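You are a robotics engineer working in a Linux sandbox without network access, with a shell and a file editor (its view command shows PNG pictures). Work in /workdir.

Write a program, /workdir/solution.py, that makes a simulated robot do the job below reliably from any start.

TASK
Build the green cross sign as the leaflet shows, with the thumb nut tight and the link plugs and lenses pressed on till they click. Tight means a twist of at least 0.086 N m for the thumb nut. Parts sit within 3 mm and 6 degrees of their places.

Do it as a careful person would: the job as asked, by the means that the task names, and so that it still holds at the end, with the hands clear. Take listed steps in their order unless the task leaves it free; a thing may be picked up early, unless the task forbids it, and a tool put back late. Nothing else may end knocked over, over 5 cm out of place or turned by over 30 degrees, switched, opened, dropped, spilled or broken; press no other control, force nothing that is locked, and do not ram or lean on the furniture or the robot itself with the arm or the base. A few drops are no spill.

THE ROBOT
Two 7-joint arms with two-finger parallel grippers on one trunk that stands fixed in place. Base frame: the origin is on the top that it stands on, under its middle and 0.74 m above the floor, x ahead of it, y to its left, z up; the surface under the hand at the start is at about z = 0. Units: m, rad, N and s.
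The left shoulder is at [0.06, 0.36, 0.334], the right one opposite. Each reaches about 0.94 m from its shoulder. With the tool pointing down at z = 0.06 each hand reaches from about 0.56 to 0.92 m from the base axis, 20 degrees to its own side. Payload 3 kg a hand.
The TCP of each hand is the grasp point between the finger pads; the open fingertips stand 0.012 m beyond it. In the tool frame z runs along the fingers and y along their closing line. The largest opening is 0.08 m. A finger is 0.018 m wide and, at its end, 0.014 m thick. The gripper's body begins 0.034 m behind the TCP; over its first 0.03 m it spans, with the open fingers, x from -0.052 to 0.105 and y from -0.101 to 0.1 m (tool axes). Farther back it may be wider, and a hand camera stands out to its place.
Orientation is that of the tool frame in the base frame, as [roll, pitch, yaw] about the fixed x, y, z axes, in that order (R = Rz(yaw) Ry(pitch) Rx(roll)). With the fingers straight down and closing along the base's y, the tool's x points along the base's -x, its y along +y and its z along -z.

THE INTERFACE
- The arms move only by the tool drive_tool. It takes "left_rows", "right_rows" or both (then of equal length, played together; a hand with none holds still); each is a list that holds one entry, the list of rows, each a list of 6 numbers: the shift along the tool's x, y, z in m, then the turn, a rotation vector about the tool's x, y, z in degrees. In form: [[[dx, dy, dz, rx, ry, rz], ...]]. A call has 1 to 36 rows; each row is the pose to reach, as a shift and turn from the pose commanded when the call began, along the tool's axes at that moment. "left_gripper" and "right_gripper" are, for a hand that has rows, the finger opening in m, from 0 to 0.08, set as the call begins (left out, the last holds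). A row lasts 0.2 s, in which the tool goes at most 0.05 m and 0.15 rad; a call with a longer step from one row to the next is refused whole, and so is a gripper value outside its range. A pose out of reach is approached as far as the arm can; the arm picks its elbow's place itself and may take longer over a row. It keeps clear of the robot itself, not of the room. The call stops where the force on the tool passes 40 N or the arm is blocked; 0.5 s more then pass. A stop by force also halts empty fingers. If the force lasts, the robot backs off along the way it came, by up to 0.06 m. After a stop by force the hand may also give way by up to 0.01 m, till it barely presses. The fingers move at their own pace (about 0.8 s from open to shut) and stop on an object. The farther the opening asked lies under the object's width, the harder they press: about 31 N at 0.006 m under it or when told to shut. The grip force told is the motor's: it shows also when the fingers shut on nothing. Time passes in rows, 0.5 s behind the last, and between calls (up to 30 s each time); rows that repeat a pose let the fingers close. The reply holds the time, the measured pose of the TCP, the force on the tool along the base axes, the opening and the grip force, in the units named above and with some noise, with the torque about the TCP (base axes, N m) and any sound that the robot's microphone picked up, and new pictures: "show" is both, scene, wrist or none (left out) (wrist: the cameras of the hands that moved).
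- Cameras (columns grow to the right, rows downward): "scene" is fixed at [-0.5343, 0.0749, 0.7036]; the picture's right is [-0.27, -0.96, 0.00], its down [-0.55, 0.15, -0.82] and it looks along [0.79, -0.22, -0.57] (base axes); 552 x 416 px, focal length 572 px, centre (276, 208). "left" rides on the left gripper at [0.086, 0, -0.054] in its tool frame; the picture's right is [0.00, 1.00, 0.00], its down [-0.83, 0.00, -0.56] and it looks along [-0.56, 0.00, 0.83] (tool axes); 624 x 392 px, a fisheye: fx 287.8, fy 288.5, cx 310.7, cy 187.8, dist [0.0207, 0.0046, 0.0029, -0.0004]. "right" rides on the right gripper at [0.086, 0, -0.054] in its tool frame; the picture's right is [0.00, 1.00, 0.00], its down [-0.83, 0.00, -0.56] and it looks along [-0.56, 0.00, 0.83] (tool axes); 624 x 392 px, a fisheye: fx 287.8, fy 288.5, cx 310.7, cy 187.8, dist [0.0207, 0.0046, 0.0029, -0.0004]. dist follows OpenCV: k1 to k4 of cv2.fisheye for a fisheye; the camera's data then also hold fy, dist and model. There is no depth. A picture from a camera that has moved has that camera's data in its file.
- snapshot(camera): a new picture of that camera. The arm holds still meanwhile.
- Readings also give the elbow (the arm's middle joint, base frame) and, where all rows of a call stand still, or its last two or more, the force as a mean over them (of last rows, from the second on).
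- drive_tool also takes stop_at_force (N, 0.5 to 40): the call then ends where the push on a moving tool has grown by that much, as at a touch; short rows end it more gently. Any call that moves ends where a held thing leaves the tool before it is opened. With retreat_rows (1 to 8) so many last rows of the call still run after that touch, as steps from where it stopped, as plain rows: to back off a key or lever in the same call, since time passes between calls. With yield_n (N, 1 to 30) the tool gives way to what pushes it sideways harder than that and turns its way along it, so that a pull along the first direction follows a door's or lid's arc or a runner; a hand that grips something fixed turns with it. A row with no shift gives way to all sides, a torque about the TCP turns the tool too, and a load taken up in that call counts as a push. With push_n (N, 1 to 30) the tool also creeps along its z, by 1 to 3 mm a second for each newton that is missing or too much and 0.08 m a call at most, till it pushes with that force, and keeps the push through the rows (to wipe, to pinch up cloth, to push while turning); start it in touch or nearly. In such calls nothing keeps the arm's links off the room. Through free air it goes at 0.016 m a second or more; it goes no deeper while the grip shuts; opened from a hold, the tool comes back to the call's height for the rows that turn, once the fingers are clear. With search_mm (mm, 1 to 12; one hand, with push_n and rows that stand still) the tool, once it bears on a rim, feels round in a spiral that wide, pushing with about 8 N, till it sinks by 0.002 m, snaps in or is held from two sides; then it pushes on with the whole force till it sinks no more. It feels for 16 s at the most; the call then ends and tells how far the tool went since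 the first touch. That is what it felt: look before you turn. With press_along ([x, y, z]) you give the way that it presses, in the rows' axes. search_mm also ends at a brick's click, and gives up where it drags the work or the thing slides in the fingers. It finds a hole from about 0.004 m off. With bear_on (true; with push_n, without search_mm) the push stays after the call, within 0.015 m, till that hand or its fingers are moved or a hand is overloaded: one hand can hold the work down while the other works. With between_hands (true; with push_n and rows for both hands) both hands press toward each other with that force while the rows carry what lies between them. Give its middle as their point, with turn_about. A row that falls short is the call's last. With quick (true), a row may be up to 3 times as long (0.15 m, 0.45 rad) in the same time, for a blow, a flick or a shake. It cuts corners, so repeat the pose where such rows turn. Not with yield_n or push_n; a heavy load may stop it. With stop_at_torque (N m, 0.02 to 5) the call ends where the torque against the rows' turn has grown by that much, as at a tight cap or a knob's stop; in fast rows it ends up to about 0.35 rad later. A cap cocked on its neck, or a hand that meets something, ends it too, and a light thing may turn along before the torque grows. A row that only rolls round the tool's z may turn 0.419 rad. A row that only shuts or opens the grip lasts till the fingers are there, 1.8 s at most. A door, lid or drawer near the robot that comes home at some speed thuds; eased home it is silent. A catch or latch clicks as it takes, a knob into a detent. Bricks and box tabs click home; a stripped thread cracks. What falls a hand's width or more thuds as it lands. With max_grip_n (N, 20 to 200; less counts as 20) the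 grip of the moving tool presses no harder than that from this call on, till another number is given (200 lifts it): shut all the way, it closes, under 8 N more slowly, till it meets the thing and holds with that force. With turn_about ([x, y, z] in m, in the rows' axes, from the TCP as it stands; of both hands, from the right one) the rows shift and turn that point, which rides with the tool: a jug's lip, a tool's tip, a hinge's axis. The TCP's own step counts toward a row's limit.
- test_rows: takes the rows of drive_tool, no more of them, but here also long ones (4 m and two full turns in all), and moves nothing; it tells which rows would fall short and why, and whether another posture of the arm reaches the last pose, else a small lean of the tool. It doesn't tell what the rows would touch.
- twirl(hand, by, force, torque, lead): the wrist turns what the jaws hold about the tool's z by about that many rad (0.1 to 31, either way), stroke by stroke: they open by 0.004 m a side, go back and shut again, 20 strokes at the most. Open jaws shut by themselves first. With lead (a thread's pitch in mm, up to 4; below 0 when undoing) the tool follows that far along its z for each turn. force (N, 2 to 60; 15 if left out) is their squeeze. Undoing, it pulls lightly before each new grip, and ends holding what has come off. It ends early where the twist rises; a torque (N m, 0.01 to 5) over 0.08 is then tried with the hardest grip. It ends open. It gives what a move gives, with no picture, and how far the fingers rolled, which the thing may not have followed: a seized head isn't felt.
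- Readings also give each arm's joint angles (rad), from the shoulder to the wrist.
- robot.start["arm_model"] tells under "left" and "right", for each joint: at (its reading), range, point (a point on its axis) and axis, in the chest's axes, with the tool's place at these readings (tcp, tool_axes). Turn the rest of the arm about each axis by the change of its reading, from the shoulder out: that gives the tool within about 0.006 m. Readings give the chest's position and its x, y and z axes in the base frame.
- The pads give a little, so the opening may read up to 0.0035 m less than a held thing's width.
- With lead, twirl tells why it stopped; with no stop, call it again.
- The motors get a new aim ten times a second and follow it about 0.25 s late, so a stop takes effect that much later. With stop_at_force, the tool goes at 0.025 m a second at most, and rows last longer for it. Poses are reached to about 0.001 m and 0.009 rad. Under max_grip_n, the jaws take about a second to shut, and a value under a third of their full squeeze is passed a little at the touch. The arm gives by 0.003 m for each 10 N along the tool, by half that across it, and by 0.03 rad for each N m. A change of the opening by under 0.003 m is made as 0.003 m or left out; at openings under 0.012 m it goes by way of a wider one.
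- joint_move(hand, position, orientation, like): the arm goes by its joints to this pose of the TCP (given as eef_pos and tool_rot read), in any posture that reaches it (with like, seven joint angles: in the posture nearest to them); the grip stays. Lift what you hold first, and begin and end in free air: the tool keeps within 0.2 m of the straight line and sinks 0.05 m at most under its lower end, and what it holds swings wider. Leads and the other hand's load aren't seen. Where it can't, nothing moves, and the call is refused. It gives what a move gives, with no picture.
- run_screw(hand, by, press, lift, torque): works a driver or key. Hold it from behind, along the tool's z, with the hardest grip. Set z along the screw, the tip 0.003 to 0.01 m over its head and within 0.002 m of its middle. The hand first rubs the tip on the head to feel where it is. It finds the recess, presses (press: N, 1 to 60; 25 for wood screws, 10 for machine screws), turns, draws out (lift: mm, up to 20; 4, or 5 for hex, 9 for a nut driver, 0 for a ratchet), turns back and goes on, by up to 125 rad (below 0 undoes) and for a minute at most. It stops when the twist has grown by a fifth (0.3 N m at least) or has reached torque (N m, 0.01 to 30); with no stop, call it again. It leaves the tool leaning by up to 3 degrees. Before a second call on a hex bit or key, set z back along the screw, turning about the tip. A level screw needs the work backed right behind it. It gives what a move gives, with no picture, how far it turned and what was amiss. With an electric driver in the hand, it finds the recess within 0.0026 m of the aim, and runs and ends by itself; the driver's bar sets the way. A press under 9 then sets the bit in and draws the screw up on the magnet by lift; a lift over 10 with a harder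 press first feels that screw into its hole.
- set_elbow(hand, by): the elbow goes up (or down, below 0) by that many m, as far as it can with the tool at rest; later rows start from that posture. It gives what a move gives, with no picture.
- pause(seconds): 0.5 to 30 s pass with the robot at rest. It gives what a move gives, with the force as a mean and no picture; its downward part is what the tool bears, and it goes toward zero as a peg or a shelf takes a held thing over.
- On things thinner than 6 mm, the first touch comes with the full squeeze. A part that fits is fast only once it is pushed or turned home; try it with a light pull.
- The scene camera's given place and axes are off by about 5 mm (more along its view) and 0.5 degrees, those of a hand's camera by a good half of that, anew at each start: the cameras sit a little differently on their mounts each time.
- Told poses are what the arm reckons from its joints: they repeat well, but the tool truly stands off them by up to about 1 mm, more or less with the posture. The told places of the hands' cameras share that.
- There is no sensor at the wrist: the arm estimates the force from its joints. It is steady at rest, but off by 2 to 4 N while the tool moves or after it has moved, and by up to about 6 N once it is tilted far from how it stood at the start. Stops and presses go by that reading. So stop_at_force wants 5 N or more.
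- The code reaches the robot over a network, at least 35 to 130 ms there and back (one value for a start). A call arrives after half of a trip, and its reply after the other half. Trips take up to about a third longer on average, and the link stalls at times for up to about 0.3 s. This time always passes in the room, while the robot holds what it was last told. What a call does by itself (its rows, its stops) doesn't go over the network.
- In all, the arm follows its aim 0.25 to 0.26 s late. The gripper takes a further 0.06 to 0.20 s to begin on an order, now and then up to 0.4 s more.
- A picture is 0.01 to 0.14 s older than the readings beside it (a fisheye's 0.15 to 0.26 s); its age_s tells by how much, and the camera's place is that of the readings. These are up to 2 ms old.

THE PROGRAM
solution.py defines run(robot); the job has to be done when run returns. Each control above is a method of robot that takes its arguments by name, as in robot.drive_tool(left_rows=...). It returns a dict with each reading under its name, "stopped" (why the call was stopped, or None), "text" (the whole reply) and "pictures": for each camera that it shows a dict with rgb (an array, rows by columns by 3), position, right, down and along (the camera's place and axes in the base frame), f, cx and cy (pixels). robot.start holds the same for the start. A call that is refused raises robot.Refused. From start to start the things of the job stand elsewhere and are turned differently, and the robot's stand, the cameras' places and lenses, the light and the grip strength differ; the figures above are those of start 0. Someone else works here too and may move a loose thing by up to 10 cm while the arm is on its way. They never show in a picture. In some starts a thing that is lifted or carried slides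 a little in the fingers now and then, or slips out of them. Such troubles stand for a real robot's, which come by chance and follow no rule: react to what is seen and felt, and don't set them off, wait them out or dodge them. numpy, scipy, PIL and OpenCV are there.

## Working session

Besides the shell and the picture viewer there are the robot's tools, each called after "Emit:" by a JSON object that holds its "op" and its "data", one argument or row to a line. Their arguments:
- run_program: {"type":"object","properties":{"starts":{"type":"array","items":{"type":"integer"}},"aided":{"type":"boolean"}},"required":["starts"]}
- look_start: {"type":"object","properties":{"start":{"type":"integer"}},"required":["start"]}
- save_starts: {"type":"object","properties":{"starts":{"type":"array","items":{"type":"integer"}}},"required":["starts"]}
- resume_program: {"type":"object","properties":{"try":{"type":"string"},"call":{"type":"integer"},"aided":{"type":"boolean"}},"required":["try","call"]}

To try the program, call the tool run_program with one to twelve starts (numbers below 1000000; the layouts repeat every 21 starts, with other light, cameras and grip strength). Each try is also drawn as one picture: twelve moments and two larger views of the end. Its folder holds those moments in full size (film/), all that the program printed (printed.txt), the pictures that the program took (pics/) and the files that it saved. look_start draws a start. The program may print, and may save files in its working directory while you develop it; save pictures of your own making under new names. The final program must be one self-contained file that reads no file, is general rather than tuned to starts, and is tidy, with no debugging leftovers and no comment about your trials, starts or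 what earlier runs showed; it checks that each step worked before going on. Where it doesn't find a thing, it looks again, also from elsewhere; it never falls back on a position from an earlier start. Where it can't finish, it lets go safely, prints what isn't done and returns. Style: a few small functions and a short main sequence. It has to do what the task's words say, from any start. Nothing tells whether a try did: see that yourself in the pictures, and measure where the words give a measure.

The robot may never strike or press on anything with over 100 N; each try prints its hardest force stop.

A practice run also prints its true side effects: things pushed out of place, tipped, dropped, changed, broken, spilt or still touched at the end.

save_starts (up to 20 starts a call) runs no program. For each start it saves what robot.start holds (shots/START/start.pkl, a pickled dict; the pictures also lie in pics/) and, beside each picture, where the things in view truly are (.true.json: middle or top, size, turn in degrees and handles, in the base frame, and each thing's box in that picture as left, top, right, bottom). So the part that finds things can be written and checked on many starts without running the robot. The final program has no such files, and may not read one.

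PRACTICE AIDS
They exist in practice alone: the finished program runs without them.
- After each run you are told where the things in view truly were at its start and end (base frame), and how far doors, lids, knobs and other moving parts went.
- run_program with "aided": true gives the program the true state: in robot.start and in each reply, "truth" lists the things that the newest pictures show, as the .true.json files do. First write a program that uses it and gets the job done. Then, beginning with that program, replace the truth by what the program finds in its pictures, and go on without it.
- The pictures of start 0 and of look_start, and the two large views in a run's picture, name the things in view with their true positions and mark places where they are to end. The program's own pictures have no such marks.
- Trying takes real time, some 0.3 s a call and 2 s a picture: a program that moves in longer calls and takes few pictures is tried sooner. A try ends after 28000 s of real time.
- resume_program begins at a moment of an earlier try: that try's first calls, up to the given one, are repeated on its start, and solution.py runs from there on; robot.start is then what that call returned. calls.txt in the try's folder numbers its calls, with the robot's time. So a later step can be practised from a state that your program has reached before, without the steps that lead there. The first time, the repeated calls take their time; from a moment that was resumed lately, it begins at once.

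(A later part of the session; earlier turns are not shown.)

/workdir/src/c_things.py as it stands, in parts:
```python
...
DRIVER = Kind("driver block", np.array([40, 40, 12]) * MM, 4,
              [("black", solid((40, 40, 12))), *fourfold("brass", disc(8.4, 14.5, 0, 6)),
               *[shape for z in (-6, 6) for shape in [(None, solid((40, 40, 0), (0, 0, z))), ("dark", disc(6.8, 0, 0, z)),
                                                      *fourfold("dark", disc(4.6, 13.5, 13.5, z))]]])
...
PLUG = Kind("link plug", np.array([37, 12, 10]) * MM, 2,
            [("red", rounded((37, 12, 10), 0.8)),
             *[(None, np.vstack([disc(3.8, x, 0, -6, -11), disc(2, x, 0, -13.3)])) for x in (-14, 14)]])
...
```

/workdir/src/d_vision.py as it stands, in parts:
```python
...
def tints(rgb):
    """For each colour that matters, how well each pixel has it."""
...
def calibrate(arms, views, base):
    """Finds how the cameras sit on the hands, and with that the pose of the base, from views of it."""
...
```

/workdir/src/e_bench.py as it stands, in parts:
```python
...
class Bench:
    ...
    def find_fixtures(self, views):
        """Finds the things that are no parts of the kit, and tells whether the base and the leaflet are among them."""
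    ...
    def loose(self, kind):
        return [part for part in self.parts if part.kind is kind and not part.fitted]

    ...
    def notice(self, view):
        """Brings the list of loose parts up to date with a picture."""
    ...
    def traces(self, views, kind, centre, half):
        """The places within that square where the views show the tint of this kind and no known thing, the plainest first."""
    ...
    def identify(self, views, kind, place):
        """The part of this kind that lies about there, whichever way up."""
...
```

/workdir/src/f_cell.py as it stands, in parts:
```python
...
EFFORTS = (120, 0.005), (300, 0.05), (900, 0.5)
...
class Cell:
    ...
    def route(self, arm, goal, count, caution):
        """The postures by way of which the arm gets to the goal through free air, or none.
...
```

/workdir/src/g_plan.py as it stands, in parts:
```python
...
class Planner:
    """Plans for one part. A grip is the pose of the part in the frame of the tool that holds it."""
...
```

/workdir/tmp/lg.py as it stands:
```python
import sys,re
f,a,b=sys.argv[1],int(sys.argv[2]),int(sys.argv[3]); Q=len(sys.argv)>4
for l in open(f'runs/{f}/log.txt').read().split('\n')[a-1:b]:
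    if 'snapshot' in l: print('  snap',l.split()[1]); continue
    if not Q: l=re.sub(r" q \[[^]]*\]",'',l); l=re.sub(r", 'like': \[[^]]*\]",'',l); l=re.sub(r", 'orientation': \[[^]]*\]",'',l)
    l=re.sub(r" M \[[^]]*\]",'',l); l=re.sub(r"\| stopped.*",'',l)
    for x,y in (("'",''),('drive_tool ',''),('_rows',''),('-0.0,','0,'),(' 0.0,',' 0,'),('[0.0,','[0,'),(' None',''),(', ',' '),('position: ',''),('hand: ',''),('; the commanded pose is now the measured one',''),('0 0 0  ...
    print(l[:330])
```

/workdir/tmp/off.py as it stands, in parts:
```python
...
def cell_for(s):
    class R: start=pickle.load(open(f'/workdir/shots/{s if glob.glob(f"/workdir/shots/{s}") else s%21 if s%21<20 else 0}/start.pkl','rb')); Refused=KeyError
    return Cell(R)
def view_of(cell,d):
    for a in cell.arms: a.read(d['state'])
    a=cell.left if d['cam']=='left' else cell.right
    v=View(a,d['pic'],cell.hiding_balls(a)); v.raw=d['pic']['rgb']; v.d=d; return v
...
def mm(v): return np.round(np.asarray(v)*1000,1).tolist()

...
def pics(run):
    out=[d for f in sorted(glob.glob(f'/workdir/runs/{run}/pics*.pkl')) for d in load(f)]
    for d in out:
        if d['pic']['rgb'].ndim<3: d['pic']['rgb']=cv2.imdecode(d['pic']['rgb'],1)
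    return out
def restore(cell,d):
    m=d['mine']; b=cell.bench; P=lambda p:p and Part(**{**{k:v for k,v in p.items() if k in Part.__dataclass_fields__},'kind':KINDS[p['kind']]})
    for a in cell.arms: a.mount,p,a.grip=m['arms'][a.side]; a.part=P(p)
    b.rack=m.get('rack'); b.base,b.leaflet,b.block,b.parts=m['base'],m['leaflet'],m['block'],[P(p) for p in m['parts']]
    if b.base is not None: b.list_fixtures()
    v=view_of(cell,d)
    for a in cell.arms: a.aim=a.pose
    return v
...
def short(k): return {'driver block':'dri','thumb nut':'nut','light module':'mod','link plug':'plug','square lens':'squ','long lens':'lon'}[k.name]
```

Emit:
{"op": "run_program", "data": {
  "starts": [79,84,85,86,87,88,89,90,91,92,93,94],
  "aided": true
}}

```text
start 79: the program ran to its end; ended at 1310 s after 715 calls; force stops 0; side effects: none; picture: runs/038_start79/film.png
truly, at the start (base frame, m): driver block middle [0.118, -0.243, 0.006], turned -167.0 degrees; light module middle [0.146, 0.169, 0.006], turned 83.0 degrees; light module middle [0.279, 0.002, 0.006], turned 41.0 degrees; light module middle [0.028, -0.094, 0.006], turned -47.0 degrees; light module middle [0.293, 0.153, 0.006], turned -58.0 degrees; thumb nut middle [0.158, -0.194, 0.007], turned 168.0 degrees; square lens middle [0.454, -0.334, 0.021], turned 131.0 degrees; link plug middle [0.137, -0.094, 0.006], turned -128.0 degrees; long lens middle [0.211, -0.344, 0.021], turned 111.0 degrees; link plug middle [0.088, -0.04, 0.006], turned -28.0 degrees; long lens middle [0.39, -0.427, 0.021], turned -160.0 degrees; link plug middle [0.03, 0.104, 0.006], turned 4.0 degrees; long lens middle [0.553, -0.296, 0.021], turned 65.0 degrees; link plug middle [0.203, -0.082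, 0.006], turned 127.0 degrees; long lens middle [0.698, -0.257, 0.021], turned 112.0 degrees; sign leaflet middle [0.551, 0.021, 0.133], turned -45.0 degrees
truly, at the end (base frame, m): light module middle [0.308, -0.222, 0.028], turned -135.0 degrees; square lens middle [0.358, -0.173, 0.038], turned 135.0 degrees; link plug middle [0.378, -0.152, 0.036], turned 45.0 degrees; long lens middle [0.308, -0.222, 0.038], turned -135.0 degrees; long lens middle [0.408, -0.222, 0.038], turned -45.0 degrees; link plug middle [0.338, -0.193, 0.036], turned -135.0 degrees; long lens middle [0.408, -0.123, 0.038], turned 45.0 degrees; long lens middle [0.308, -0.123, 0.038], turned 135.0 degrees

start 84: the program ran to its end; ended at 1471 s after 782 calls; force stops 1, the hardest at 40 N; side effects: none; picture: runs/038_start84/film.png
truly, at the start (base frame, m): driver block middle [0.141, -0.142, 0.006], turned 80.0 degrees; light module middle [0.107, -0.244, 0.006], turned -65.0 degrees; light module middle [0.295, 0.095, 0.006], turned 48.0 degrees; light module middle [0.207, 0.0, 0.006], turned 128.0 degrees; light module middle [0.155, 0.189, 0.006], turned 154.0 degrees; thumb nut middle [0.049, -0.1, 0.007], turned 84.0 degrees; square lens middle [0.329, -0.402, 0.021], turned -121.0 degrees; link plug middle [0.258, -0.042, 0.006], turned -135.0 degrees; long lens middle [0.434, -0.349, 0.021], turned 48.0 degrees; link plug middle [0.193, -0.062, 0.006], turned -3.0 degrees; long lens middle [0.573, -0.344, 0.021], turned 46.0 degrees; link plug middle [0.314, 0.17, 0.006], turned 136.0 degrees; long lens middle [0.552, -0.22, 0.021], turned 31.0 degrees; link plug middle [0.282, 0.005, 0.006], turned -51.0 degrees; long lens middle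 [0.726, -0.233, 0.021], turned -141.0 degrees; sign leaflet middle [0.565, 0.005, 0.133], turned -44.0 degrees
truly, at the end (base frame, m): light module middle [0.308, -0.223, 0.028], turned -135.0 degrees; square lens middle [0.358, -0.173, 0.038], turned 45.0 degrees; long lens middle [0.408, -0.123, 0.038], turned 45.0 degrees; long lens middle [0.308, -0.222, 0.038], turned -135.0 degrees; long lens middle [0.308, -0.123, 0.038], turned 135.0 degrees; long lens middle [0.408, -0.222, 0.038], turned -45.0 degrees

start 85: the program ran to its end; ended at 1703 s after 992 calls; force stops 0; side effects: none; picture: runs/038_start85/film.png
truly, at the start (base frame, m): driver block middle [0.325, 0.191, 0.006], turned 29.0 degrees; light module middle [0.212, -0.037, 0.006], turned -33.0 degrees; light module middle [0.262, 0.007, 0.006], turned 138.0 degrees; light module middle [0.294, 0.075, 0.006], turned -13.0 degrees; light module middle [0.111, 0.17, 0.006], turned 53.0 degrees; thumb nut middle [0.36, 0.03, 0.007], turned -100.0 degrees; square lens middle [0.373, -0.433, 0.021], turned 155.0 degrees; link plug middle [0.099, 0.095, 0.006], turned 42.0 degrees; long lens middle [0.436, -0.489, 0.021], turned -138.0 degrees; link plug middle [0.168, 0.071, 0.014], turned -47.0 degrees; long lens middle [0.485, -0.318, 0.021], turned -69.0 degrees; link plug middle [0.084, -0.038, 0.006], turned 48.0 degrees; long lens middle [0.585, -0.233, 0.021], turned 44.0 degrees; link plug middle [0.099, -0.154, 0.006], turned 118.0 degrees; long lens middle [0.61, -0.328, 0.021], turned 48.0 degrees; sign leaflet middle [0.541, 0.039, 0.133], turned -45.0 degrees
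truly, at the end (base frame, m): light module middle [0.308, -0.222, 0.028], turned -135.0 degrees; square lens middle [0.358, -0.173, 0.038], turned -135.0 degrees; long lens middle [0.308, -0.123, 0.038], turned 135.0 degrees; long lens middle [0.408, -0.123, 0.038], turned 45.0 degrees; long lens middle [0.408, -0.222, 0.038], turned -45.0 degrees; long lens middle [0.308, -0.222, 0.038], turned -135.0 degrees

start 86: the program ran to its end; ended at 1828 s after 963 calls; force stops 0; side effects: none; picture: runs/038_start86/film.png
truly, at the start (base frame, m): driver block middle [0.058, -0.177, 0.006], turned -152.0 degrees; light module middle [0.154, -0.079, 0.006], turned 47.0 degrees; light module middle [0.199, -0.272, 0.006], turned 79.0 degrees; light module middle [0.28, 0.04, 0.006], turned -43.0 degrees; light module middle [0.333, 0.054, 0.006], turned -52.0 degrees; thumb nut middle [0.236, -0.08, 0.007], turned -51.0 degrees; square lens middle [0.364, -0.509, 0.021], turned 47.0 degrees; link plug middle [0.132, -0.158, 0.006], turned 12.0 degrees; long lens middle [0.255, -0.359, 0.021], turned -166.0 degrees; link plug middle [0.18, -0.003, 0.006], turned 37.0 degrees; long lens middle [0.49, -0.399, 0.021], turned 12.0 degrees; link plug middle [0.297, 0.169, 0.006], turned -64.0 degrees; long lens middle [0.587, -0.31, 0.021], turned 59.0 degrees; link plug middle [0.239, -0.012, 0.006], turned -80.0 degrees; long lens middle [0.728, -0.235, 0.021], turned 11.0 degrees; sign leaflet middle [0.541, 0.032, 0.133], turned -45.0 degrees
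truly, at the end (base frame, m): light module middle [0.308, -0.223, 0.028], turned -135.0 degrees; square lens middle [0.358, -0.173, 0.038], turned 135.0 degrees; long lens middle [0.308, -0.123, 0.038], turned 135.0 degrees; long lens middle [0.408, -0.222, 0.038], turned -45.0 degrees; long lens middle [0.308, -0.222, 0.038], turned -135.0 degrees; long lens middle [0.408, -0.123, 0.038], turned 45.0 degrees

start 87: the program ran to its end; ended at 1316 s after 718 calls; force stops 0; side effects: none; picture: runs/038_start87/film.png
truly, at the start (base frame, m): driver block middle [0.228, -0.401, 0.006], turned 93.0 degrees; light module middle [0.203, -0.078, 0.006], turned -148.0 degrees; light module middle [0.256, -0.01, 0.006], turned -47.0 degrees; light module middle [0.236, 0.235, 0.006], turned -99.0 degrees; light module middle [0.318, 0.033, 0.006], turned 16.0 degrees; thumb nut middle [0.123, -0.1, 0.007], turned -19.0 degrees; square lens middle [0.401, -0.461, 0.021], turned -177.0 degrees; link plug middle [0.154, -0.189, 0.006], turned -135.0 degrees; long lens middle [0.468, -0.345, 0.021], turned 46.0 degrees; link plug middle [0.275, 0.081, 0.006], turned 111.0 degrees; long lens middle [0.578, -0.341, 0.021], turned 39.0 degrees; link plug middle [0.085, 0.131, 0.006], turned 94.0 degrees; long lens middle [0.546, -0.234, 0.021], turned 48.0 degrees; link plug middle [0.355, 0.229, 0.006], turned 138.0 degrees; long lens middle [0.657, -0.269, 0.021], turned -147.0 degrees; sign leaflet middle [0.551, 0.021, 0.133], turned -45.0 degrees
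truly, at the end (base frame, m): light module middle [0.308, -0.223, 0.028], turned -135.0 degrees; square lens middle [0.358, -0.173, 0.038], turned -135.0 degrees; long lens middle [0.408, -0.222, 0.038], turned -45.0 degrees; long lens middle [0.308, -0.222, 0.038], turned -135.0 degrees; long lens middle [0.408, -0.123, 0.038], turned 45.0 degrees; long lens middle [0.308, -0.123, 0.038], turned 135.0 degrees

start 88: the program did not end by itself; ended at 78 s after 54 calls; force stops 0; side effects: none; picture: runs/038_start88/film.png
truly, at the start (base frame, m): driver block middle [0.13, -0.108, 0.006], turned -155.0 degrees; light module middle [0.171, -0.048, 0.006], turned -52.0 degrees; light module middle [0.209, -0.303, 0.006], turned -180.0 degrees; light module middle [0.124, -0.233, 0.006], turned 147.0 degrees; light module middle [0.305, 0.183, 0.006], turned 109.0 degrees; thumb nut middle [0.249, -0.056, 0.007], turned 121.0 degrees; square lens middle [0.397, -0.417, 0.021], turned 72.0 degrees; link plug middle [0.236, 0.041, 0.006], turned 110.0 degrees; long lens middle [0.484, -0.318, 0.021], turned 33.0 degrees; link plug middle [0.302, 0.054, 0.006], turned 18.0 degrees; long lens middle [0.529, -0.394, 0.021], turned 38.0 degrees; link plug middle [0.058, 0.101, 0.006], turned -71.0 degrees; long lens middle [0.561, -0.238, 0.021], turned 32.0 degrees; link plug middle [0.1, -0.056, 0.006], turned -112.0 degrees; long lens middle [0.748, -0.287, 0.021], turned 2.0 degrees; sign leaflet middle [0.539, 0.022, 0.133], turned -47.0 degrees
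truly, at the end (base frame, m): driver block middle [0.13, -0.108, 0.006], turned -155.0 degrees; light module middle [0.171, -0.048, 0.006], turned -52.0 degrees; light module middle [0.209, -0.303, 0.006], turned -180.0 degrees; light module middle [0.124, -0.233, 0.006], turned 147.0 degrees; light module middle [0.305, 0.183, 0.006], turned 109.0 degrees; thumb nut middle [0.249, -0.056, 0.007], turned 121.0 degrees; square lens middle [0.397, -0.417, 0.021], turned 72.0 degrees; link plug middle [0.236, 0.041, 0.006], turned 110.0 degrees; long lens middle [0.484, -0.318, 0.021], turned 33.0 degrees; link plug middle [0.302, 0.054, 0.006], turned 18.0 degrees; long lens middle [0.529, -0.394, 0.021], turned 38.0 degrees; link plug middle [0.058, 0.101, 0.006], turned -71.0 degrees; long lens middle [0.561, -0.238, 0.021], turned 32.0 degrees; link plug middle [0.1, -0.056, 0.006], turned -112.0 degrees; long lens middle [0.748, -0.287, 0.021], turned 2.0 degrees; sign leaflet middle [0.539, 0.022, 0.133], turned -47.0 degrees

start 89: the program ran to its end; ended at 1479 s after 824 calls; force stops 0; side effects: none; picture: runs/038_start89/film.png
truly, at the start (base frame, m): driver block middle [0.147, -0.13, 0.006], turned 90.0 degrees; light module middle [0.15, -0.241, 0.006], turned 103.0 degrees; light module middle [0.235, -0.014, 0.006], turned -39.0 degrees; light module middle [0.255, 0.048, 0.006], turned -68.0 degrees; light module middle [0.308, 0.074, 0.006], turned -45.0 degrees; thumb nut middle [0.044, -0.228, 0.007], turned 47.0 degrees; square lens middle [0.463, -0.345, 0.021], turned -131.0 degrees; link plug middle [0.111, 0.142, 0.006], turned -176.0 degrees; long lens middle [0.244, -0.335, 0.021], turned 153.0 degrees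; link plug middle [0.096, 0.014, 0.006], turned -53.0 degrees; long lens middle [0.395, -0.428, 0.021], turned 49.0 degrees; link plug middle [0.193, -0.053, 0.006], turned 135.0 degrees; long lens middle [0.571, -0.244, 0.021], turned 58.0 degrees; link plug middle [0.325, 0.192, 0.006], turned 81.0 degrees; long lens middle [0.631, -0.303, 0.021], turned 45.0 degrees; sign leaflet middle [0.553, 0.009, 0.133], turned -45.0 degrees
truly, at the end (base frame, m): light module middle [0.308, -0.222, 0.028], turned -135.0 degrees; square lens middle [0.358, -0.173, 0.038], turned -135.0 degrees; long lens middle [0.308, -0.222, 0.038], turned -135.0 degrees; long lens middle [0.408, -0.123, 0.038], turned 45.0 degrees; long lens middle [0.408, -0.222, 0.038], turned -45.0 degrees; long lens middle [0.308, -0.123, 0.038], turned 135.0 degrees

start 90: the program ran to its end; ended at 1368 s after 761 calls; force stops 0; side effects: none; picture: runs/038_start90/film.png
truly, at the start (base frame, m): driver block middle [0.045, 0.164, 0.006], turned 37.0 degrees; light module middle [0.176, -0.025, 0.006], turned -40.0 degrees; light module middle [0.159, -0.126, 0.006], turned -66.0 degrees; light module middle [0.258, 0.052, 0.006], turned -41.0 degrees; light module middle [0.242, 0.0, 0.006], turned 129.0 degrees; square lens middle [0.348, -0.499, 0.021], turned 46.0 degrees; link plug middle [0.234, -0.278, 0.006], turned 146.0 degrees; long lens middle [0.494, -0.347, 0.021], turned 88.0 degrees; link plug middle [0.293, 0.089, 0.006], turned -60.0 degrees; long lens middle [0.289, -0.367, 0.021], turned -176.0 degrees; link plug middle [0.095, -0.201, 0.006], turned 94.0 degrees; long lens middle [0.556, -0.238, 0.021], turned 11.0 degrees; link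 plug middle [0.335, 0.14, 0.006], turned -117.0 degrees; long lens middle [0.765, -0.26, 0.021], turned -150.0 degrees; sign leaflet middle [0.571, 0.01, 0.133], turned -45.0 degrees; side panel middle [0.61, -0.418, 0.046], turned -135.0 degrees
truly, at the end (base frame, m): light module middle [0.308, -0.222, 0.028], turned -136.0 degrees; square lens middle [0.358, -0.173, 0.038], turned 135.0 degrees; long lens middle [0.408, -0.222, 0.038], turned -45.0 degrees; long lens middle [0.308, -0.222, 0.038], turned -135.0 degrees; long lens middle [0.408, -0.123, 0.038], turned 45.0 degrees; long lens middle [0.308, -0.123, 0.038], turned 135.0 degrees

start 91: the program ran to its end; ended at 1631 s after 890 calls; force stops 0; side effects: none; picture: runs/038_start91/film.png
truly, at the start (base frame, m): driver block middle [0.385, -0.397, 0.006], turned 40.0 degrees; light module middle [0.063, 0.144, 0.006], turned 122.0 degrees; light module middle [0.341, 0.208, 0.006], turned 107.0 degrees; light module middle [0.301, 0.139, 0.006], turned -179.0 degrees; light module middle [0.299, 0.017, 0.006], turned 37.0 degrees; thumb nut middle [0.258, -0.07, 0.007], turned -42.0 degrees; square lens middle [0.181, -0.242, 0.021], turned -24.0 degrees; link plug middle [0.188, -0.039, 0.006], turned 72.0 degrees; long lens middle [0.493, -0.314, 0.021], turned 19.0 degrees; link plug middle [0.148, -0.086, 0.006], turned 48.0 degrees; long lens middle [0.334, -0.518, 0.021], turned -47.0 degrees; link plug middle [0.426, -0.026, 0.006], turned -22.0 degrees; long lens middle [0.573, -0.241, 0.021], turned 49.0 degrees; link plug middle [0.473, -0.078, 0.006], turned 149.0 degrees; long lens middle [0.635, -0.293, 0.021], turned 32.0 degrees; sign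 leaflet middle [0.551, 0.021, 0.133], turned -45.0 degrees
truly, at the end (base frame, m): light module middle [0.308, -0.222, 0.028], turned -135.0 degrees; square lens middle [0.358, -0.173, 0.038], turned 135.0 degrees; long lens middle [0.408, -0.123, 0.038], turned 45.0 degrees; long lens middle [0.308, -0.123, 0.038], turned 135.0 degrees; long lens middle [0.408, -0.222, 0.038], turned -45.0 degrees; long lens middle [0.308, -0.222, 0.038], turned -135.0 degrees

start 92: the program ran to its end; ended at 1359 s after 751 calls; force stops 0; side effects: none; picture: runs/038_start92/film.png
truly, at the start (base frame, m): driver block middle [0.084, -0.225, 0.006], turned -95.0 degrees; light module middle [0.173, -0.245, 0.006], turned 67.0 degrees; light module middle [0.208, 0.003, 0.006], turned -52.0 degrees; light module middle [0.275, 0.047, 0.006], turned 77.0 degrees; light module middle [0.268, 0.183, 0.006], turned 119.0 degrees; thumb nut middle [0.174, -0.031, 0.007], turned 157.0 degrees; square lens middle [0.282, -0.425, 0.021], turned 172.0 degrees; link plug middle [0.145, -0.152, 0.006], turned -159.0 degrees; long lens middle [0.495, -0.337, 0.021], turned 123.0 degrees; link plug middle [0.26, -0.055, 0.006], turned 26.0 degrees; long lens middle [0.378, -0.476, 0.021], turned -139.0 degrees; long lens middle [0.57, -0.22, 0.021], turned 145.0 degrees; link plug middle [0.344, 0.027, 0.006], turned 57.0 degrees; long lens middle [0.615, -0.305, 0.021], turned 44.0 degrees; sign leaflet middle [0.561, 0.02, 0.133], turned -45.0 degrees; side panel middle [0.61, -0.418, 0.046], turned -135.0 degrees
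truly, at the end (base frame, m): light module middle [0.308, -0.222, 0.028], turned -135.0 degrees; square lens middle [0.358, -0.173, 0.038], turned -45.0 degrees; link plug middle [0.378, -0.152, 0.036], turned -135.0 degrees; long lens middle [0.408, -0.222, 0.038], turned -45.0 degrees; long lens middle [0.308, -0.123, 0.038], turned 135.0 degrees; link plug middle [0.338, -0.193, 0.036], turned -135.0 degrees; long lens middle [0.408, -0.123, 0.038], turned 45.0 degrees; long lens middle [0.308, -0.222, 0.038], turned -135.0 degrees

start 93: the program ran to its end; ended at 878 s after 428 calls; force stops 8, the hardest at 61 N; side effects: none; picture: runs/038_start93/film.png
truly, at the start (base frame, m): driver block middle [0.07, -0.069, 0.006], turned 160.0 degrees; light module middle [0.162, -0.276, 0.006], turned 106.0 degrees; light module middle [0.2, -0.021, 0.006], turned -40.0 degrees; light module middle [0.295, 0.11, 0.006], turned 27.0 degrees; light module middle [0.365, 0.226, 0.006], turned -60.0 degrees; thumb nut middle [0.261, -0.058, 0.007], turned -128.0 degrees; square lens middle [0.288, -0.423, 0.021], turned 44.0 degrees; link plug middle [0.117, -0.189, 0.006], turned 86.0 degrees; long lens middle [0.589, -0.27, 0.021], turned -59.0 degrees; link plug middle [0.317, 0.042, 0.006], turned -146.0 degrees; long lens middle [0.521, -0.393, 0.021], turned 56.0 degrees; link plug middle [0.073, 0.09, 0.006], turned 111.0 degrees; long lens middle [0.407, -0.507, 0.021], turned 109.0 degrees; link plug middle [0.142, 0.236, 0.006], turned 57.0 degrees; long lens middle [0.717, -0.246, 0.021], turned 44.0 degrees; sign leaflet middle [0.557, 0.013, 0.133], turned -45.0 degrees
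truly, at the end (base frame, m): driver block middle [0.358, -0.173, 0.028], turned 45.0 degrees; light module middle [0.162, -0.276, 0.006], turned 106.0 degrees; light module middle [0.2, -0.021, 0.006], turned -40.0 degrees; light module middle [0.295, 0.11, 0.006], turned 27.0 degrees; light module middle [0.365, 0.226, 0.006], turned -60.0 degrees; thumb nut middle [0.358, -0.173, 0.041], turned -154.0 degrees; square lens middle [0.288, -0.423, 0.021], turned 44.0 degrees; link plug middle [0.117, -0.189, 0.006], turned 86.0 degrees; long lens middle [0.589, -0.27, 0.021], turned -59.0 degrees; link plug middle [0.317, 0.042, 0.006], turned -146.0 degrees; long lens middle [0.521, -0.393, 0.021], turned 56.0 degrees; link plug middle [0.073, 0.09, 0.006], turned 111.0 degrees; long lens middle [0.407, -0.507, 0.021], turned 109.0 degrees; link plug middle [0.142, 0.236, 0.006], turned 57.0 degrees; long lens middle [0.717, -0.246, 0.021], turned 44.0 degrees
Stopped because a thumb nut slipped out of the fingers. Not fitted: thumb nut (1), light module (4), link plug (4), square lens (1), long lens (4).

start 94: the program ran to its end; ended at 1472 s after 772 calls; force stops 0; side effects: none; picture: runs/038_start94/film.png
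truly, at the start (base frame, m): driver block middle [0.1, -0.116, 0.006], turned 52.0 degrees; light module middle [0.176, -0.026, 0.006], turned -54.0 degrees; light module middle [0.279, 0.052, 0.006], turned -73.0 degrees; light module middle [0.249, -0.015, 0.006], turned -45.0 degrees; light module middle [0.136, -0.164, 0.006], turned 49.0 degrees; thumb nut middle [0.145, -0.293, 0.007], turned -169.0 degrees; square lens middle [0.437, -0.337, 0.021], turned 41.0 degrees; link plug middle [0.224, 0.206, 0.006], turned -2.0 degrees; long lens middle [0.284, -0.383, 0.021], turned -53.0 degrees; long lens middle [0.526, -0.378, 0.021], turned 30.0 degrees; link plug middle [0.164, -0.092, 0.006], turned 138.0 degrees; long lens middle [0.532, -0.252, 0.021], turned 47.0 degrees; link plug middle [0.157, 0.211, 0.006], turned 47.0 degrees; long lens middle [0.611, -0.298, 0.021], turned 57.0 degrees; sign leaflet middle [0.569, 0.002, 0.133], turned -43.0 degrees; side panel middle [0.61, -0.418, 0.046], turned -135.0 degrees
truly, at the end (base frame, m): light module middle [0.308, -0.222, 0.028], turned -135.0 degrees; square lens middle [0.358, -0.173, 0.038], turned 45.0 degrees; long lens middle [0.408, -0.222, 0.038], turned -45.0 degrees; long lens middle [0.308, -0.222, 0.038], turned -135.0 degrees; long lens middle [0.408, -0.123, 0.038], turned 45.0 degrees; long lens middle [0.308, -0.123, 0.038], turned 135.0 degrees
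```

```bash
cd /workdir; cat runs/038_start88/printed.txt | tail -20; tail -3 runs/038_start88/calls.txt | cut -c1-300; tail -12 runs/038_start88/log.txt | cut -c1-260; python3 tmp/sm.py 038
```

```text
52 76.7 s joint_move
53 77.5 s drive_tool
54 77.6 s snapshot
# 43 61.8 joint_move {'hand': 'right', 'position': [0.459, -0.539, 0.442], 'orientation': [3.139, 0.0, 2.403], 'like': [-0.496, -0.389, 0.062, 2.193, 0.027, 1.337, 0.294]} -> [0.4594, -0.5389, 0.4424] F [-0.5, -0.9, 0.4] M [0.12, 0.3, -0.03] w 0.08 0.1 q [-0.4
# 44 63.1 joint_move {'hand': 'right', 'position': [0.36, -0.63, 0.55], 'orientation': [3.142, 0.0, 2.442], 'like': [-0.784, -0.452, 0.037, 1.97, 0.016, 1.624, -0.049]} -> [0.3601, -0.6305, 0.5497] F [-0.9, -0.3, -0.3] M [-0.07, 0.2, 0.07] w 0.08 0.0 q [-0.808
# 45 65.4 joint_move {'hand': 'left', 'position': [0.501, 0.219, 0.509], 'orientation': [3.132, -0.007, 2.462], 'like': [0.232, -0.298, 0.069, 1.937, 0.008, 1.505, -0.382]} -> [0.5004, 0.2204, 0.5086] F [1.5, 0.1, -1.0] M [0.04, 0.24, 0.01] w 0.08 0.0 q [0.225
# 46 66.7 joint_move {'hand': 'left', 'position': [0.475, 0.047, 0.426], 'orientation': [3.133, -0.014, 1.78], 'like': [0.544, -0.133, 0.102, 1.977, -0.002, 1.301, -0.717]} -> [0.4742, 0.0482, 0.4256] F [-0.1, 0.0, 0.3] M [-0.11, 0.04, -0.03] w 0.08 0.1 q [0.5
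# 47 68.0 joint_move {'hand': 'left', 'position': [0.437, -0.087, 0.295], 'orientation': [-3.141, -0.003, 1.153], 'like': [0.799, 0.147, 0.075, 1.981, -0.016, 1.016, -1.106]} -> [0.4361, -0.0873, 0.2947] F [0.6, 2.4, -0.2] M [-0.27, 0.03, 0.07] w 0.08 0.0 q [0
# 48 70.1 joint_move {'hand': 'left', 'position': [0.336, -0.185, 0.15], 'orientation': [3.142, 0.0, 0.524], 'like': [1.055, 0.426, 0.049, 1.985, -0.03, 0.731, -1.496]} -> [0.336, -0.1846, 0.1499] F [-1.2, 0.6, -1.0] M [-0.03, -0.14, 0.03] w 0.08 0.1 q [1.018,
# 49 70.9 drive_tool {'left_rows': [0.0, -0.0, 0.0, -0.0, 0.0, -0.0, 1]} -> [0.3361, -0.1846, 0.1499] F [-1.2, 0.7, -1.0] M [-0.03, -0.15, 0.03] w 0.08 0.0 q [1.018, 0.426, 0.087, 1.988, -0.047, 0.731, -1.485] None  
# 50 snapshot {'camera': 'left'} 
# 51 73.7 joint_move {'hand': 'left', 'position': [0.297, -0.209, 0.253], 'orientation': [-3.139, 0.053, 1.744], 'like': [1.171, 0.26, 0.003, 1.95, 0.017, 0.881, -0.234]} -> [0.297, -0.2092, 0.2526] F [-1.4, 0.9, -2.0] M [-0.04, 0.04, -0.04] w 0.08 0.1 q [1.19
# 52 76.7 joint_move {'hand': 'left', 'position': [0.382, -0.164, 0.15], 'orientation': [-3.142, 0.0, -2.793], 'like': [0.955, 0.435, 0.068, 1.971, -0.043, 0.737, 1.398]} -> [0.3816, -0.1639, 0.1496] F [-2.0, 0.1, 0.2] M [0.0, -0.28, 0.02] w 0.08 0.1 q [0.97, 
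# 53 77.5 drive_tool {'left_rows': [-0.0, 0.0, 0.0, 0.0, 0.0, -0.0, 1]} -> [0.3814, -0.1639, 0.1498] F [-1.9, 0.1, 0.3] M [-0.01, -0.27, 0.02] w 0.08 0.1 q [0.97, 0.433, 0.052, 1.976, -0.031, 0.728, 1.388] None  
# 54 snapshot {'camera': 'left'} 
== start79: L L 197:mod short8 L L 553:pressed 0.28 False 557:pressed 0 False 561:pressed 0.4 True L L 
  809!!lon differs | refs 7 snaps 9
== start84: 
  58!!dri is not where it was 84:found [140 -44   6] [-0.  0.  1.]  0.73 270:grip mod [-1.3 0 0.6 0 6.3 0] [0.38 0] L P 396:grip plug [2.2 0 -2.1 0 5.5 0] [0.29 0] 404:laid 0.0021 0 474<the force on the tool passed its limit at 40 N (the readings> P L L L L 863:grip lon [-6.3 -0.9 3.4 -5.8 4.4 -16.4] [0.94 0] L | refs 3 snaps 9
== start85: 
  122!!nut did not go into its seat 126:grip nut [-0.2 0 4.0 0 -0.1 0] [0.97 0] L 
  355!!plug is not where it was 365:found [ 103 -152    6] [ 0. -1.  0.]  0.72 L 
  402!!plug is not where it was 418:found [357 -48  18] [-0. -1.  0.]  0.89 
  499!!a plug slipped 529:found [106  82   6] [ 0.  0. -1.]  0.81 L 576<thud > 
  578!!a plug slipped 593:found [ 232 -142   18] [-0. -1.  0.]  0.79 
  617!!right arm finds no free way to [ 0.22 -0.15  0.09] 
  629!!right arm finds no free way to [ 0.22 -0.15  0.09] L P L L 
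  936!!lon differs 985:grip lon [7.2 2.6 3.8 7.1 -0.3 -10.8] [0.97 0] 
  988!!a lon slipped 1015:found [ 610 -253   21] [-0.  0.  1.]  0.92 
  1036!!a lon slipped 1055:found [ 518 -278   21] [-0. -0. -1.]  0.58 1068:grip lon [-3.1 0 2.6 79.2 0.3 161.6] [0.68 0] L L 
  1117!!lon differs 1140:lon home [-0.3 0.3 -2.2 1.0 -0.2 -0.1] | refs 31 snaps 9
== start86: L 
  211!!a mod slipped 226:found [154 -78   6] [ 0. -0.  1.]  0.86 L 
  265!!a mod slipped 292:found [ 272 -156   17] [ 0. -0. -1.]  0.91 L 
  357!!no mod can be grasped where it lies 371:found [ 272 -156   17] [ 0. -0. -1.]  0.91 
  372!!no mod can be grasped where it lies 386:found [ 272 -156   17] [ 0. -0. -1.]  0.91 
  387!!no mod can be grasped where it lies 401:found [ 272 -156   17] [ 0. -0. -1.]  0.92 
  408!!no mod can be grasped where it lies 422:found [ 247 -132   18] [ 0.  0. -1.]  0.71 L P L 
  877!!a lon slipped 893:found [ 464 -405   21] [0. 0. 1.]  0.93 L L 
  1027!!fingers did not shut on lon 1038:found [ 95 -63  21] [-0.  0.  1.]  0.90 
  1051!!a lon slipped 1064:found [ 94 -63  21] [ 0. -0.  1.]  0.88 L | refs 6 snaps 9
== start87: L 
  347!!plug differs L L L L 786:grip lon [-9.9 2.2 1.1 1.0 4.1 18.7] [0.67 0] L | refs 8 snaps 9
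== start88: | refs 0 snaps 0
== start89: 
  70!!a dri slipped 85:found [ 324 -168   30] [-0.2 -0.2  1. ]  0.68 
  119!!there is less room round nut than it seemed L L 
  299!!mod differs P 497<thud > 
  499!!a plug slipped 535:found [274 154   6] [-0. -1. -0.]  0.65 L 
  583!!plug is not where it was 601:found [357 -48  18] [ 0. -1.  0.]  0.85 L 828:grip lon [0.1 0 0.2 0.5 0.6 -180.0] [0.61 0] L L | refs 1 snaps 9
== start90: 87:grip dri [-0.3 0 0.2 0 4.1 0] [0.8 0] 
  105!!there is less room round nut than it seemed L 
  246!!a mod slipped 265:found [242  -1   6] [0. 0. 1.]  0.80 L 
  423!!there is less room round plug than it seemed L 510:plug home [-2.4 0.9 -1.3 0.1 0.3 -0.2] P L L L | refs 5 snaps 9
== start91: 156:mod short8 
  253!!a mod slipped 276:found [ 272 -165   20] [-0.1  0.   1. ]  0.84 
  305!!left arm finds no free way to [0.34 0.21 0.07] 
  333!!a mod slipped 354:found [284 135   6] [-0. -0.  1.]  0.86 391:mod short8 452:grip plug [0.6 0 4.0 0 -2.3 0] [0.7 0] P 
  482!!a plug slipped 498:found [190 -30   5] [-0. -1.  0.]  0.79 
  505!!plug differs P L 654:plug searched [-2.8 0.3 0.2 0.1 0.7 -0.4] 656:plug home [-2.7 0.2 -0.7 0.3 -1.0 0.4] P L 
  708!!a plug slipped 740:found [302  21   6] [-0. -1.  0.]  0.75 804:pressed 0.28 False 808:pressed 0 True L 948:lon short4 952:lon home [-0.9 0 2.7 0.2 -0.5 -0.3] L | refs 21 snaps 9
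== start92: L 
  87!!dri differs 242:grip mod [-0.4 0 3.5 0 -4.1 0] [0.51 0] 271:grip mod [5.5 0 -4.1 0 0.5 0] [0.59 0] L 299:mod short7 L P L L L L 811:grip lon [-2.8 0 2.2 0 0.4 0] [0.59 0] 840:grip lon [-0.5 0 0.1 0 -4.1 0] [0.86 0] L 865:grip lon [-0.8 0 0.8 0.5 0.1 179.9] [0.39 0] | refs 2 snaps 9
== start93: 
  66!!a dri slipped 92:found [ 92 -76   6] [ 0. -0.  1.]  0.68 
  105!!dri is not where it was 150:found [185 -73   4] [ 0. -0.  1.]  0.75 214<the arm was blocked (forearm on something outside)> 
  215!!left hand did not get to [ 0.36 -0.17  0.11] 
  229!!a nut slipped 244:found [ 358 -173   40] [ 0. -0.  1.]  0.71 253<the force on the tool passed its limit at 47 N (the readings> 
  254!!left hand did not get to [ 0.36 -0.17  0.08] 
  257!!a nut slipped 272:found [ 358 -173   40] [0. 0. 1.]  0.76 281<the force on the tool passed its limit at 47 N (the readings> 
  282!!left hand did not get to [ 0.36 -0.17  0.08] 
  285!!a nut slipped 301:found [ 358 -173   41] [0. 0. 1.]  0.71 
  312!!a nut slipped 327:found [ 358 -173   41] [0. 0. 1.]  0.80 343<the force on the tool passed its limit at 59 N (the readings> 
  344!!right hand did not get to [ 0.36 -0.17  0.08] 
  347!!a nut slipped 362:found [ 358 -172   40] [0. 0. 1.]  0.68 
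  377!!a nut slipped 391:found [ 358 -173   40] [ 0. -0.  1.]  0.70 407<the force on the tool passed its limit at 48 N (the readings> 
  408!!left hand did not get to [ 0.36 -0.17  0.08] 
  411!!a nut slipped 426:found [ 358 -173   41] [ 0. -0.  1.]  0.75 435<the force on the tool passed its limit at 46 N (the readings> 
  436!!left hand did not get to [ 0.36 -0.17  0.08] 437<the force on the tool passed its limit at 45 N (the readings> 
  440!!a nut slipped 456:found [ 358 -173   41] [0. 0. 1.]  0.76 472<the force on the tool passed its limit at 61 N (the readings> 
  473!!right hand did not get to [ 0.36 -0.17  0.08] 474<the force on the tool passed its limit at 42 N (the readings> 
  477!!a nut slipped | refs 0 snaps 0
== start94: 
  85!!no nut can be grasped where it lies 
  89!!no nut can be grasped where it lies 
  93!!no nut can be grasped where it lies 
  102!!there is less room round nut than it seemed 126:grip nut [3.0 0 -2.8 0 0.3 0] [0.51 0] 129:laid 0.0045 0 
  307!!plug is not where it was 321:found [224 202   6] [ 0. -1. -0.]  0.83 431:plug home [0 -0.2 -2.2 0.8 0.8 0.4] L 510:plug searched [-3.1 0.4 0.6 0.1 0.2 -0.3] 512:plug home [-3.0 -0.2 -0.8 0.1 -0.2 0.3] P 
  534!!plug is not where it was 551:found [403 202   6] [ 0. -1.  0.]  0.62 L L L L | refs 1 snaps 9
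```

```bash
cd /workdir; ls -la --time-style=full-iso runs/038_start88 runs/038_start87 | cut -c24-; cat > tmp/x.py <<'EOF'
from off import *
import resource,faulthandler; faulthandler.enable()
def T(s,t=[time.process_time()]): print(s,round(time.process_time()-t[0],1),resource.getrusage(0).ru_maxrss//1000,'MB',flush=True); t[0]=time.process_time()
D=pics('038_start88'); c=cell_for(88); b=c.bench
V=[view_of(c,d) for d in D]; restore(c,D[-1]); T('views')
b.base=calibrate(c.arms,V,b.base); T('cal'); b.find_fixtures(V); T('fix')
for v in V: b.notice(v); T('notice')
print([(short(p.kind),mm(p.place),round(p.match,2)) for p in b.parts], mm(b.block[:3,3]), mm(b.rack[:3,3]))
p=b.loose(DRIVER)[0]
for step in Planner.taking,Planner.freeing:
    w=step(Planner(c,p,0),p.pose); print(w and w.cost); T(step.__name__)
EOF
OMP_NUM_THREADS=1 timeout 550 python3 tmp/x.py; python3 tmp/lg.py 038_start93 196 229
```

```text
ent    4096 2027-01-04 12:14:35.636841353 +0000 .
ent    4096 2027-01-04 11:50:27.540772125 +0000 ..
ent   16145 1970-01-01 00:00:00.000000000 +0000 calls.txt
ent    4096 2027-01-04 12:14:35.572841350 +0000 film
ent 1563590 1970-01-01 00:00:00.000000000 +0000 film.png
ent  184369 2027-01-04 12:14:06.818881231 +0000 log.txt
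ent   12288 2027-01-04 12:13:48.545191171 +0000 pics
ent 8963405 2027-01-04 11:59:41.076798588 +0000 pics00.pkl
ent 6921066 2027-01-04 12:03:20.932809098 +0000 pics01.pkl
ent 5728724 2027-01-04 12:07:03.564819741 +0000 pics02.pkl
ent 4828952 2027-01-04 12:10:26.248829431 +0000 pics03.pkl
ent 4870072 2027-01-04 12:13:48.556839103 +0000 pics04.pkl
ent       0 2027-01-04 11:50:23.988363082 +0000 printed.txt
ent   90879 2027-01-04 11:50:23.714547404 +0000 solution.py



ent    4096 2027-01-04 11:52:57.500779294 +0000 .
ent    4096 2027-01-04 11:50:27.540772125 +0000 ..
ent    1096 1970-01-01 00:00:00.000000000 +0000 calls.txt
ent    4096 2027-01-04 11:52:56.852779263 +0000 film
ent 1688431 1970-01-01 00:00:00.000000000 +0000 film.png
ent   12636 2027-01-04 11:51:56.500776378 +0000 log.txt
ent    4096 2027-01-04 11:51:56.445224573 +0000 pics
ent 4283849 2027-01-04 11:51:56.548776380 +0000 pics00.pkl
ent       0 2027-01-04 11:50:26.988772099 +0000 printed.txt
ent   90879 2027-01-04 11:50:26.712686681 +0000 solution.py
views 0.4 311 MB
cal 0.3 311 MB
fix 5.8 663 MB
notice 2.4 663 MB
notice 2.6 663 MB
notice 2.2 663 MB
notice 2.5 663 MB
notice 2.3 663 MB
notice 2.3 663 MB
notice 2.7 663 MB
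notice 1.5 663 MB
notice 1.9 663 MB
notice 1.8 663 MB
notice 1.9 663 MB
[('mod', [304.2, 183.4, 6.0], np.float64(0.83)), ('plug', [303.5, 49.0, 6.0], np.float64(0.81)), ('lon', [747.6, -288.2, 21.0], np.float64(0.77)), ('mod', [169.3, -48.4, 6.0], np.float64(0.77)), ('nut', [247.5, -57.1, 7.0], np.float64(0.77)), ('plug', [238.1, 42.0, 6.0], np.float64(0.76)), ('squ', [396.5, -417.9, 21.0], np.float64(0.76)), ('lon', [530.0, -394.6, 21.0], np.float64(0.74)), ('dri', [129.2, -108.8, 6.0], np.float64(0.71)), ('lon', [560.8, -239.3, 21.0], np.float64(0.7)), ('mod', [124.1, -234.5, 6.0], np.float64(0.69)), ('plug', [52.5, 99.1, 6.0], np.float64(0.68)), ('plug', [95.5, -54.6, 6.0], np.float64(0.66)), ('mod', [209.9, -302.9, 6.0], np.float64(0.66)), ('lon', [482.1, -317.8, 21.0], np.float64(0.58))] [173.4, 81.7, 6.0] [623.1, -432.5, 42.0]
0.5730031164442605
taking 0.0 663 MB
0.5802424667390615
freeing 0.1 663 MB
>> grip thumb nut [-0.2 0 -0.2 0 0.1 0.0] [0.77 0.0]
# 183 319.1 {left: [0.0002 0 0.0302 0.0009 -0.1445 0 7] stop_at_force: 7} -> [0.3589 -0.1725 0.0769] F [-1.5 -0.4 2.1] w 0.0152 43.0  cpu0.1
# 184 322.3 {left: [-0.0001 0 0.029 0 0 0 15] stop_at_force: 7} -> [0.3587 -0.1725 0.0579] F [-0.9 0.6 2.2] w 0.0152 43.0 stopped in row 13 (left hand): the force on the tool changed by as much as was asked; the commanded pose now lies on the rows line as far along as the tool got stopped in row 13 (left hand): the force on the 
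>> short 0.0103
# 185 328.5 {left: [still 3] push_n: 12 search_mm: 3} -> [0.358 -0.1725 0.0537] F [-0.6 -0.2 2.7] w 0.0152 43.0 stopped in row 3 (left hand): it sank and bears again or is held from two sides the left tool went since the first touch: [-0.0004 0 -0.0043] 
>> searched [0.6 0.1 -6.1 -0.3 0.1 0.2]
>> home [-0.3 0.5 6.1 0.3 -0.1 -0.2]
# 186 329.5 {left: [still 1] left_gripper: 0.022} -> [0.358 -0.1725 0.0536] F [-0.3 -0.1 2.2] w 0.0222 0.1  
# 187 330.3 {left: [0.0001 0 -0.0014 0.2058 -0.4011 0 1]} -> [0.3583 -0.1723 0.0545] F [-0.4 -0.6 1.8] w 0.0222 0.0  
# 188 393.8 twirl {left by: 25.133 force: 15 torque: 0.13 lead: 1.0} -> [0.358 -0.1726 0.0525] F [-1.2 -0.9 1.8] w 0.0255 0.1 fingers rolled: 20.769 | strokes: 7 
>> turned 3.3055 0.0028
# 189 394.6 {left: [-0.0001 0.0002 0.0007 -0.4923 -0.1146 0 1]} -> [0.3579 -0.1725 0.0513] F [-1.2 -1.0 2.2] w 0.0255 0.0  
# 190 454.1 twirl {left by: 25.133 force: 15 torque: 0.13 lead: 1.0} -> [0.3578 -0.1723 0.0506] F [-0.2 -0.9 0.5] w 0.0244 0.1 fingers rolled: 15.708 | strokes: 6 
>> turned 2.5 0.0003
# 191 454.9 {left: [0.0001 -0.0001 0.0013 -0.4923 0.2865 0 1]} -> [0.3582 -0.1725 0.0492] F [-0.8 -0.8 0.7] w 0.0244 0.1  
# 192 484.8 twirl {left by: 25.133 force: 15 torque: 0.13 lead: 1.0} -> [0.358 -0.1725 0.0489] F [-1.8 -0.6 2.7] w 0.0244 0.1 the twist at the wrist rose to the torque asked for fingers rolled: 1.484 | strokes: 4 
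>> turned 0.2362 0.0001
# 193 485.7 {left: [0.0001 0 -0.0277 0 0 0 2]} -> [0.3576 -0.1726 0.0767] F [0.5 -0.9 0.8] w 0.0244 0.0  
# 194 491.2 {left: [0.0008 -0.0002 -0.03 -0.7846 0.1819 163.952 24]} -> [0.3472 -0.1754 0.1144] F [0.4 -1.0 1.5] w 0.0244 0.1 stopped in row 19 (left hand): the arm was blocked (forearm on something outside) left hand out of reach approached as far as the arm can: row 18 (row 18: joint 2 7 at its end (1 is at the shoulder); shor
>> SETBACK the left hand did not get to [ 0.36 -0.17  0.11]
# 195 492.2 {left: [still 1] left_gripper: 0.03} -> [0.347 -0.1755 0.1143] F [0 -0.9 1.5] w 0.0303 0.0 hardest press of base trunk or arm so far: 126 N | stops so far: 1 
# 196 494.1 joint_move {left [0.302 -0.136 0.108]} -> [0.3026 -0.1357 0.108] F [-0.5 -1.4 0.3] w 0.0303 0.1 hardest press of base trunk or arm so far: 126 N | stops so far: 1 cpu0.2
# 197 495.6 joint_move {left [0.308 -0.137 0.206]} -> [0.3082 -0.1365 0.2062] F [0.4 -2.5 1.2] w 0.0303 0.1 hardest press of base trunk or arm so far: 126 N | stops so far: 1 
# 198 497.3 joint_move {left [0.306 -0.159 0.129]} -> [0.306 -0.1589 0.1292] F [-0.3 -1.5 1.6] w 0.0303 0.1 hardest press of base trunk or arm so far: 126 N | stops so far: 1 
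# 199 498.9 joint_move {left [0.358 -0.173 0.113]} -> [0.3578 -0.1725 0.1129] F [-1.5 -0.7 1.3] w 0.0303 0.1 hardest press of base trunk or arm so far: 126 N | stops so far: 1 
# 200 499.7 {left: [still 1]} -> [0.3578 -0.1722 0.1129] F [-1.5 -0.3 1.6] w 0.0303 0.0 hardest press of base trunk or arm so far: 126 N | stops so far: 1 
  snap 201
>> seen thumb nut [3.9 0.6 0 0 0 2.0] 0.7601 0.0
# 202 503.3 {left: [0.0039 -0.0006 0.03 0.0056 -0.0099 -1.9597 7] stop_at_force: 7} -> [0.3602 -0.1689 0.0831] F [-0.7 -0.6 1.5] w 0.0303 0.1 hardest press of base trunk or arm so far: 126 N | stops so far: 1 cpu1.4
# 203 505.4 {left: [-0.0001 0.0002 0.0291 0 0 0 8] stop_at_force: 7} -> [0.3599 -0.1692 0.0539] F [-1.1 -1.4 2.7] w 0.0303 0.1 hardest press of base trunk or arm so far: 126 N | stops so far: 1 
# 204 506.6 {left: [still 1] left_gripper: 0.0} -> [0.3606 -0.1696 0.0543] F [1.1 -3.9 2.3] w 0.0148 42.2 hardest press of base trunk or arm so far: 126 N | stops so far: 1 
# 205 507.6 {left: [0.0001 -0.0002 -0.0291 0 0 0 2]} -> [0.3598 -0.1684 0.0823] F [-0.4 -0.5 2.3] w 0.0 30.6 stopped in row 2 (left hand): the held thing left the tool hardest press of base trunk or arm so far: 126 N | stops so far: 1 
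# 206 508.6 {left: [still 1] left_gripper: 0.01} -> [0.36 -0.1686 0.0825] F [-0.4 -0.8 2.1] w 0.01 0.0 hardest press of base trunk or arm so far: 126 N | stops so far: 1 
>> SETBACK a thumb nut slipped out of the fingers
```

```bash
cd /workdir; cat > tmp/mem.py <<'EOF'
import resource,tracemalloc
from off import *
print('import',resource.getrusage(0).ru_maxrss//1000)
def T(s,t=[time.process_time()]): print(s,round(time.process_time()-t[0],1),[x//10**6 for x in tracemalloc.get_traced_memory()],resource.getrusage(0).ru_maxrss//1000,'MB',flush=True); t[0]=time.process_time(); tracemalloc.reset_peak()
D=pics('038_start88'); c=cell_for(88); b=c.bench; tracemalloc.start(); T('load')
V=[view_of(c,d) for d in D]; restore(c,D[-1]); T('views'); print({k:str(v.dtype) for k,v in V[0].tints.items()})
b.base=calibrate(c.arms,V,b.base); T('cal'); b.find_fixtures(V); T('fix')
for v in V[:7]: b.notice(v)
T('notice')
b.traces(V[:7],PLUG,b.base[:3,3],.42); T('traces')
b.identify(V[1:3],PLUG,b.loose(PLUG)[0].place); T('identify')
for e in EFFORTS: c.route(c.left,c.rests[c.left],*e); T('route')
p=b.loose(PLUG)[0]
for step in Planner.taking,Planner.freeing:
    w=step(Planner(c,p,0),p.pose); T(step.__name__)
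EOF
OMP_NUM_THREADS=1 timeout 550 python3 tmp/mem.py
```

```text
import 90
load 0.1 [0, 0] 103 MB
views 0.8 [172, 195] 311 MB
{'green': 'float32', 'yellow': 'float32', 'red': 'float32', 'grey': 'float32', 'wood': 'float32', 'any': 'float32', 'dark': 'float32', 'light': 'float32', 'white': 'float32', 'black': 'float32', 'brass': 'float32', 'gap': 'float32'}
cal 0.7 [172, 173] 311 MB
fix 13.0 [172, 555] 662 MB
notice 30.6 [172, 384] 662 MB
traces 0.8 [172, 256] 662 MB
identify 6.8 [172, 182] 662 MB
route 0.2 [172, 179] 662 MB
route 0.3 [172, 181] 662 MB
route 0.8 [172, 223] 662 MB
taking 0.4 [172, 174] 662 MB
freeing 2.4 [172, 180] 662 MB
```

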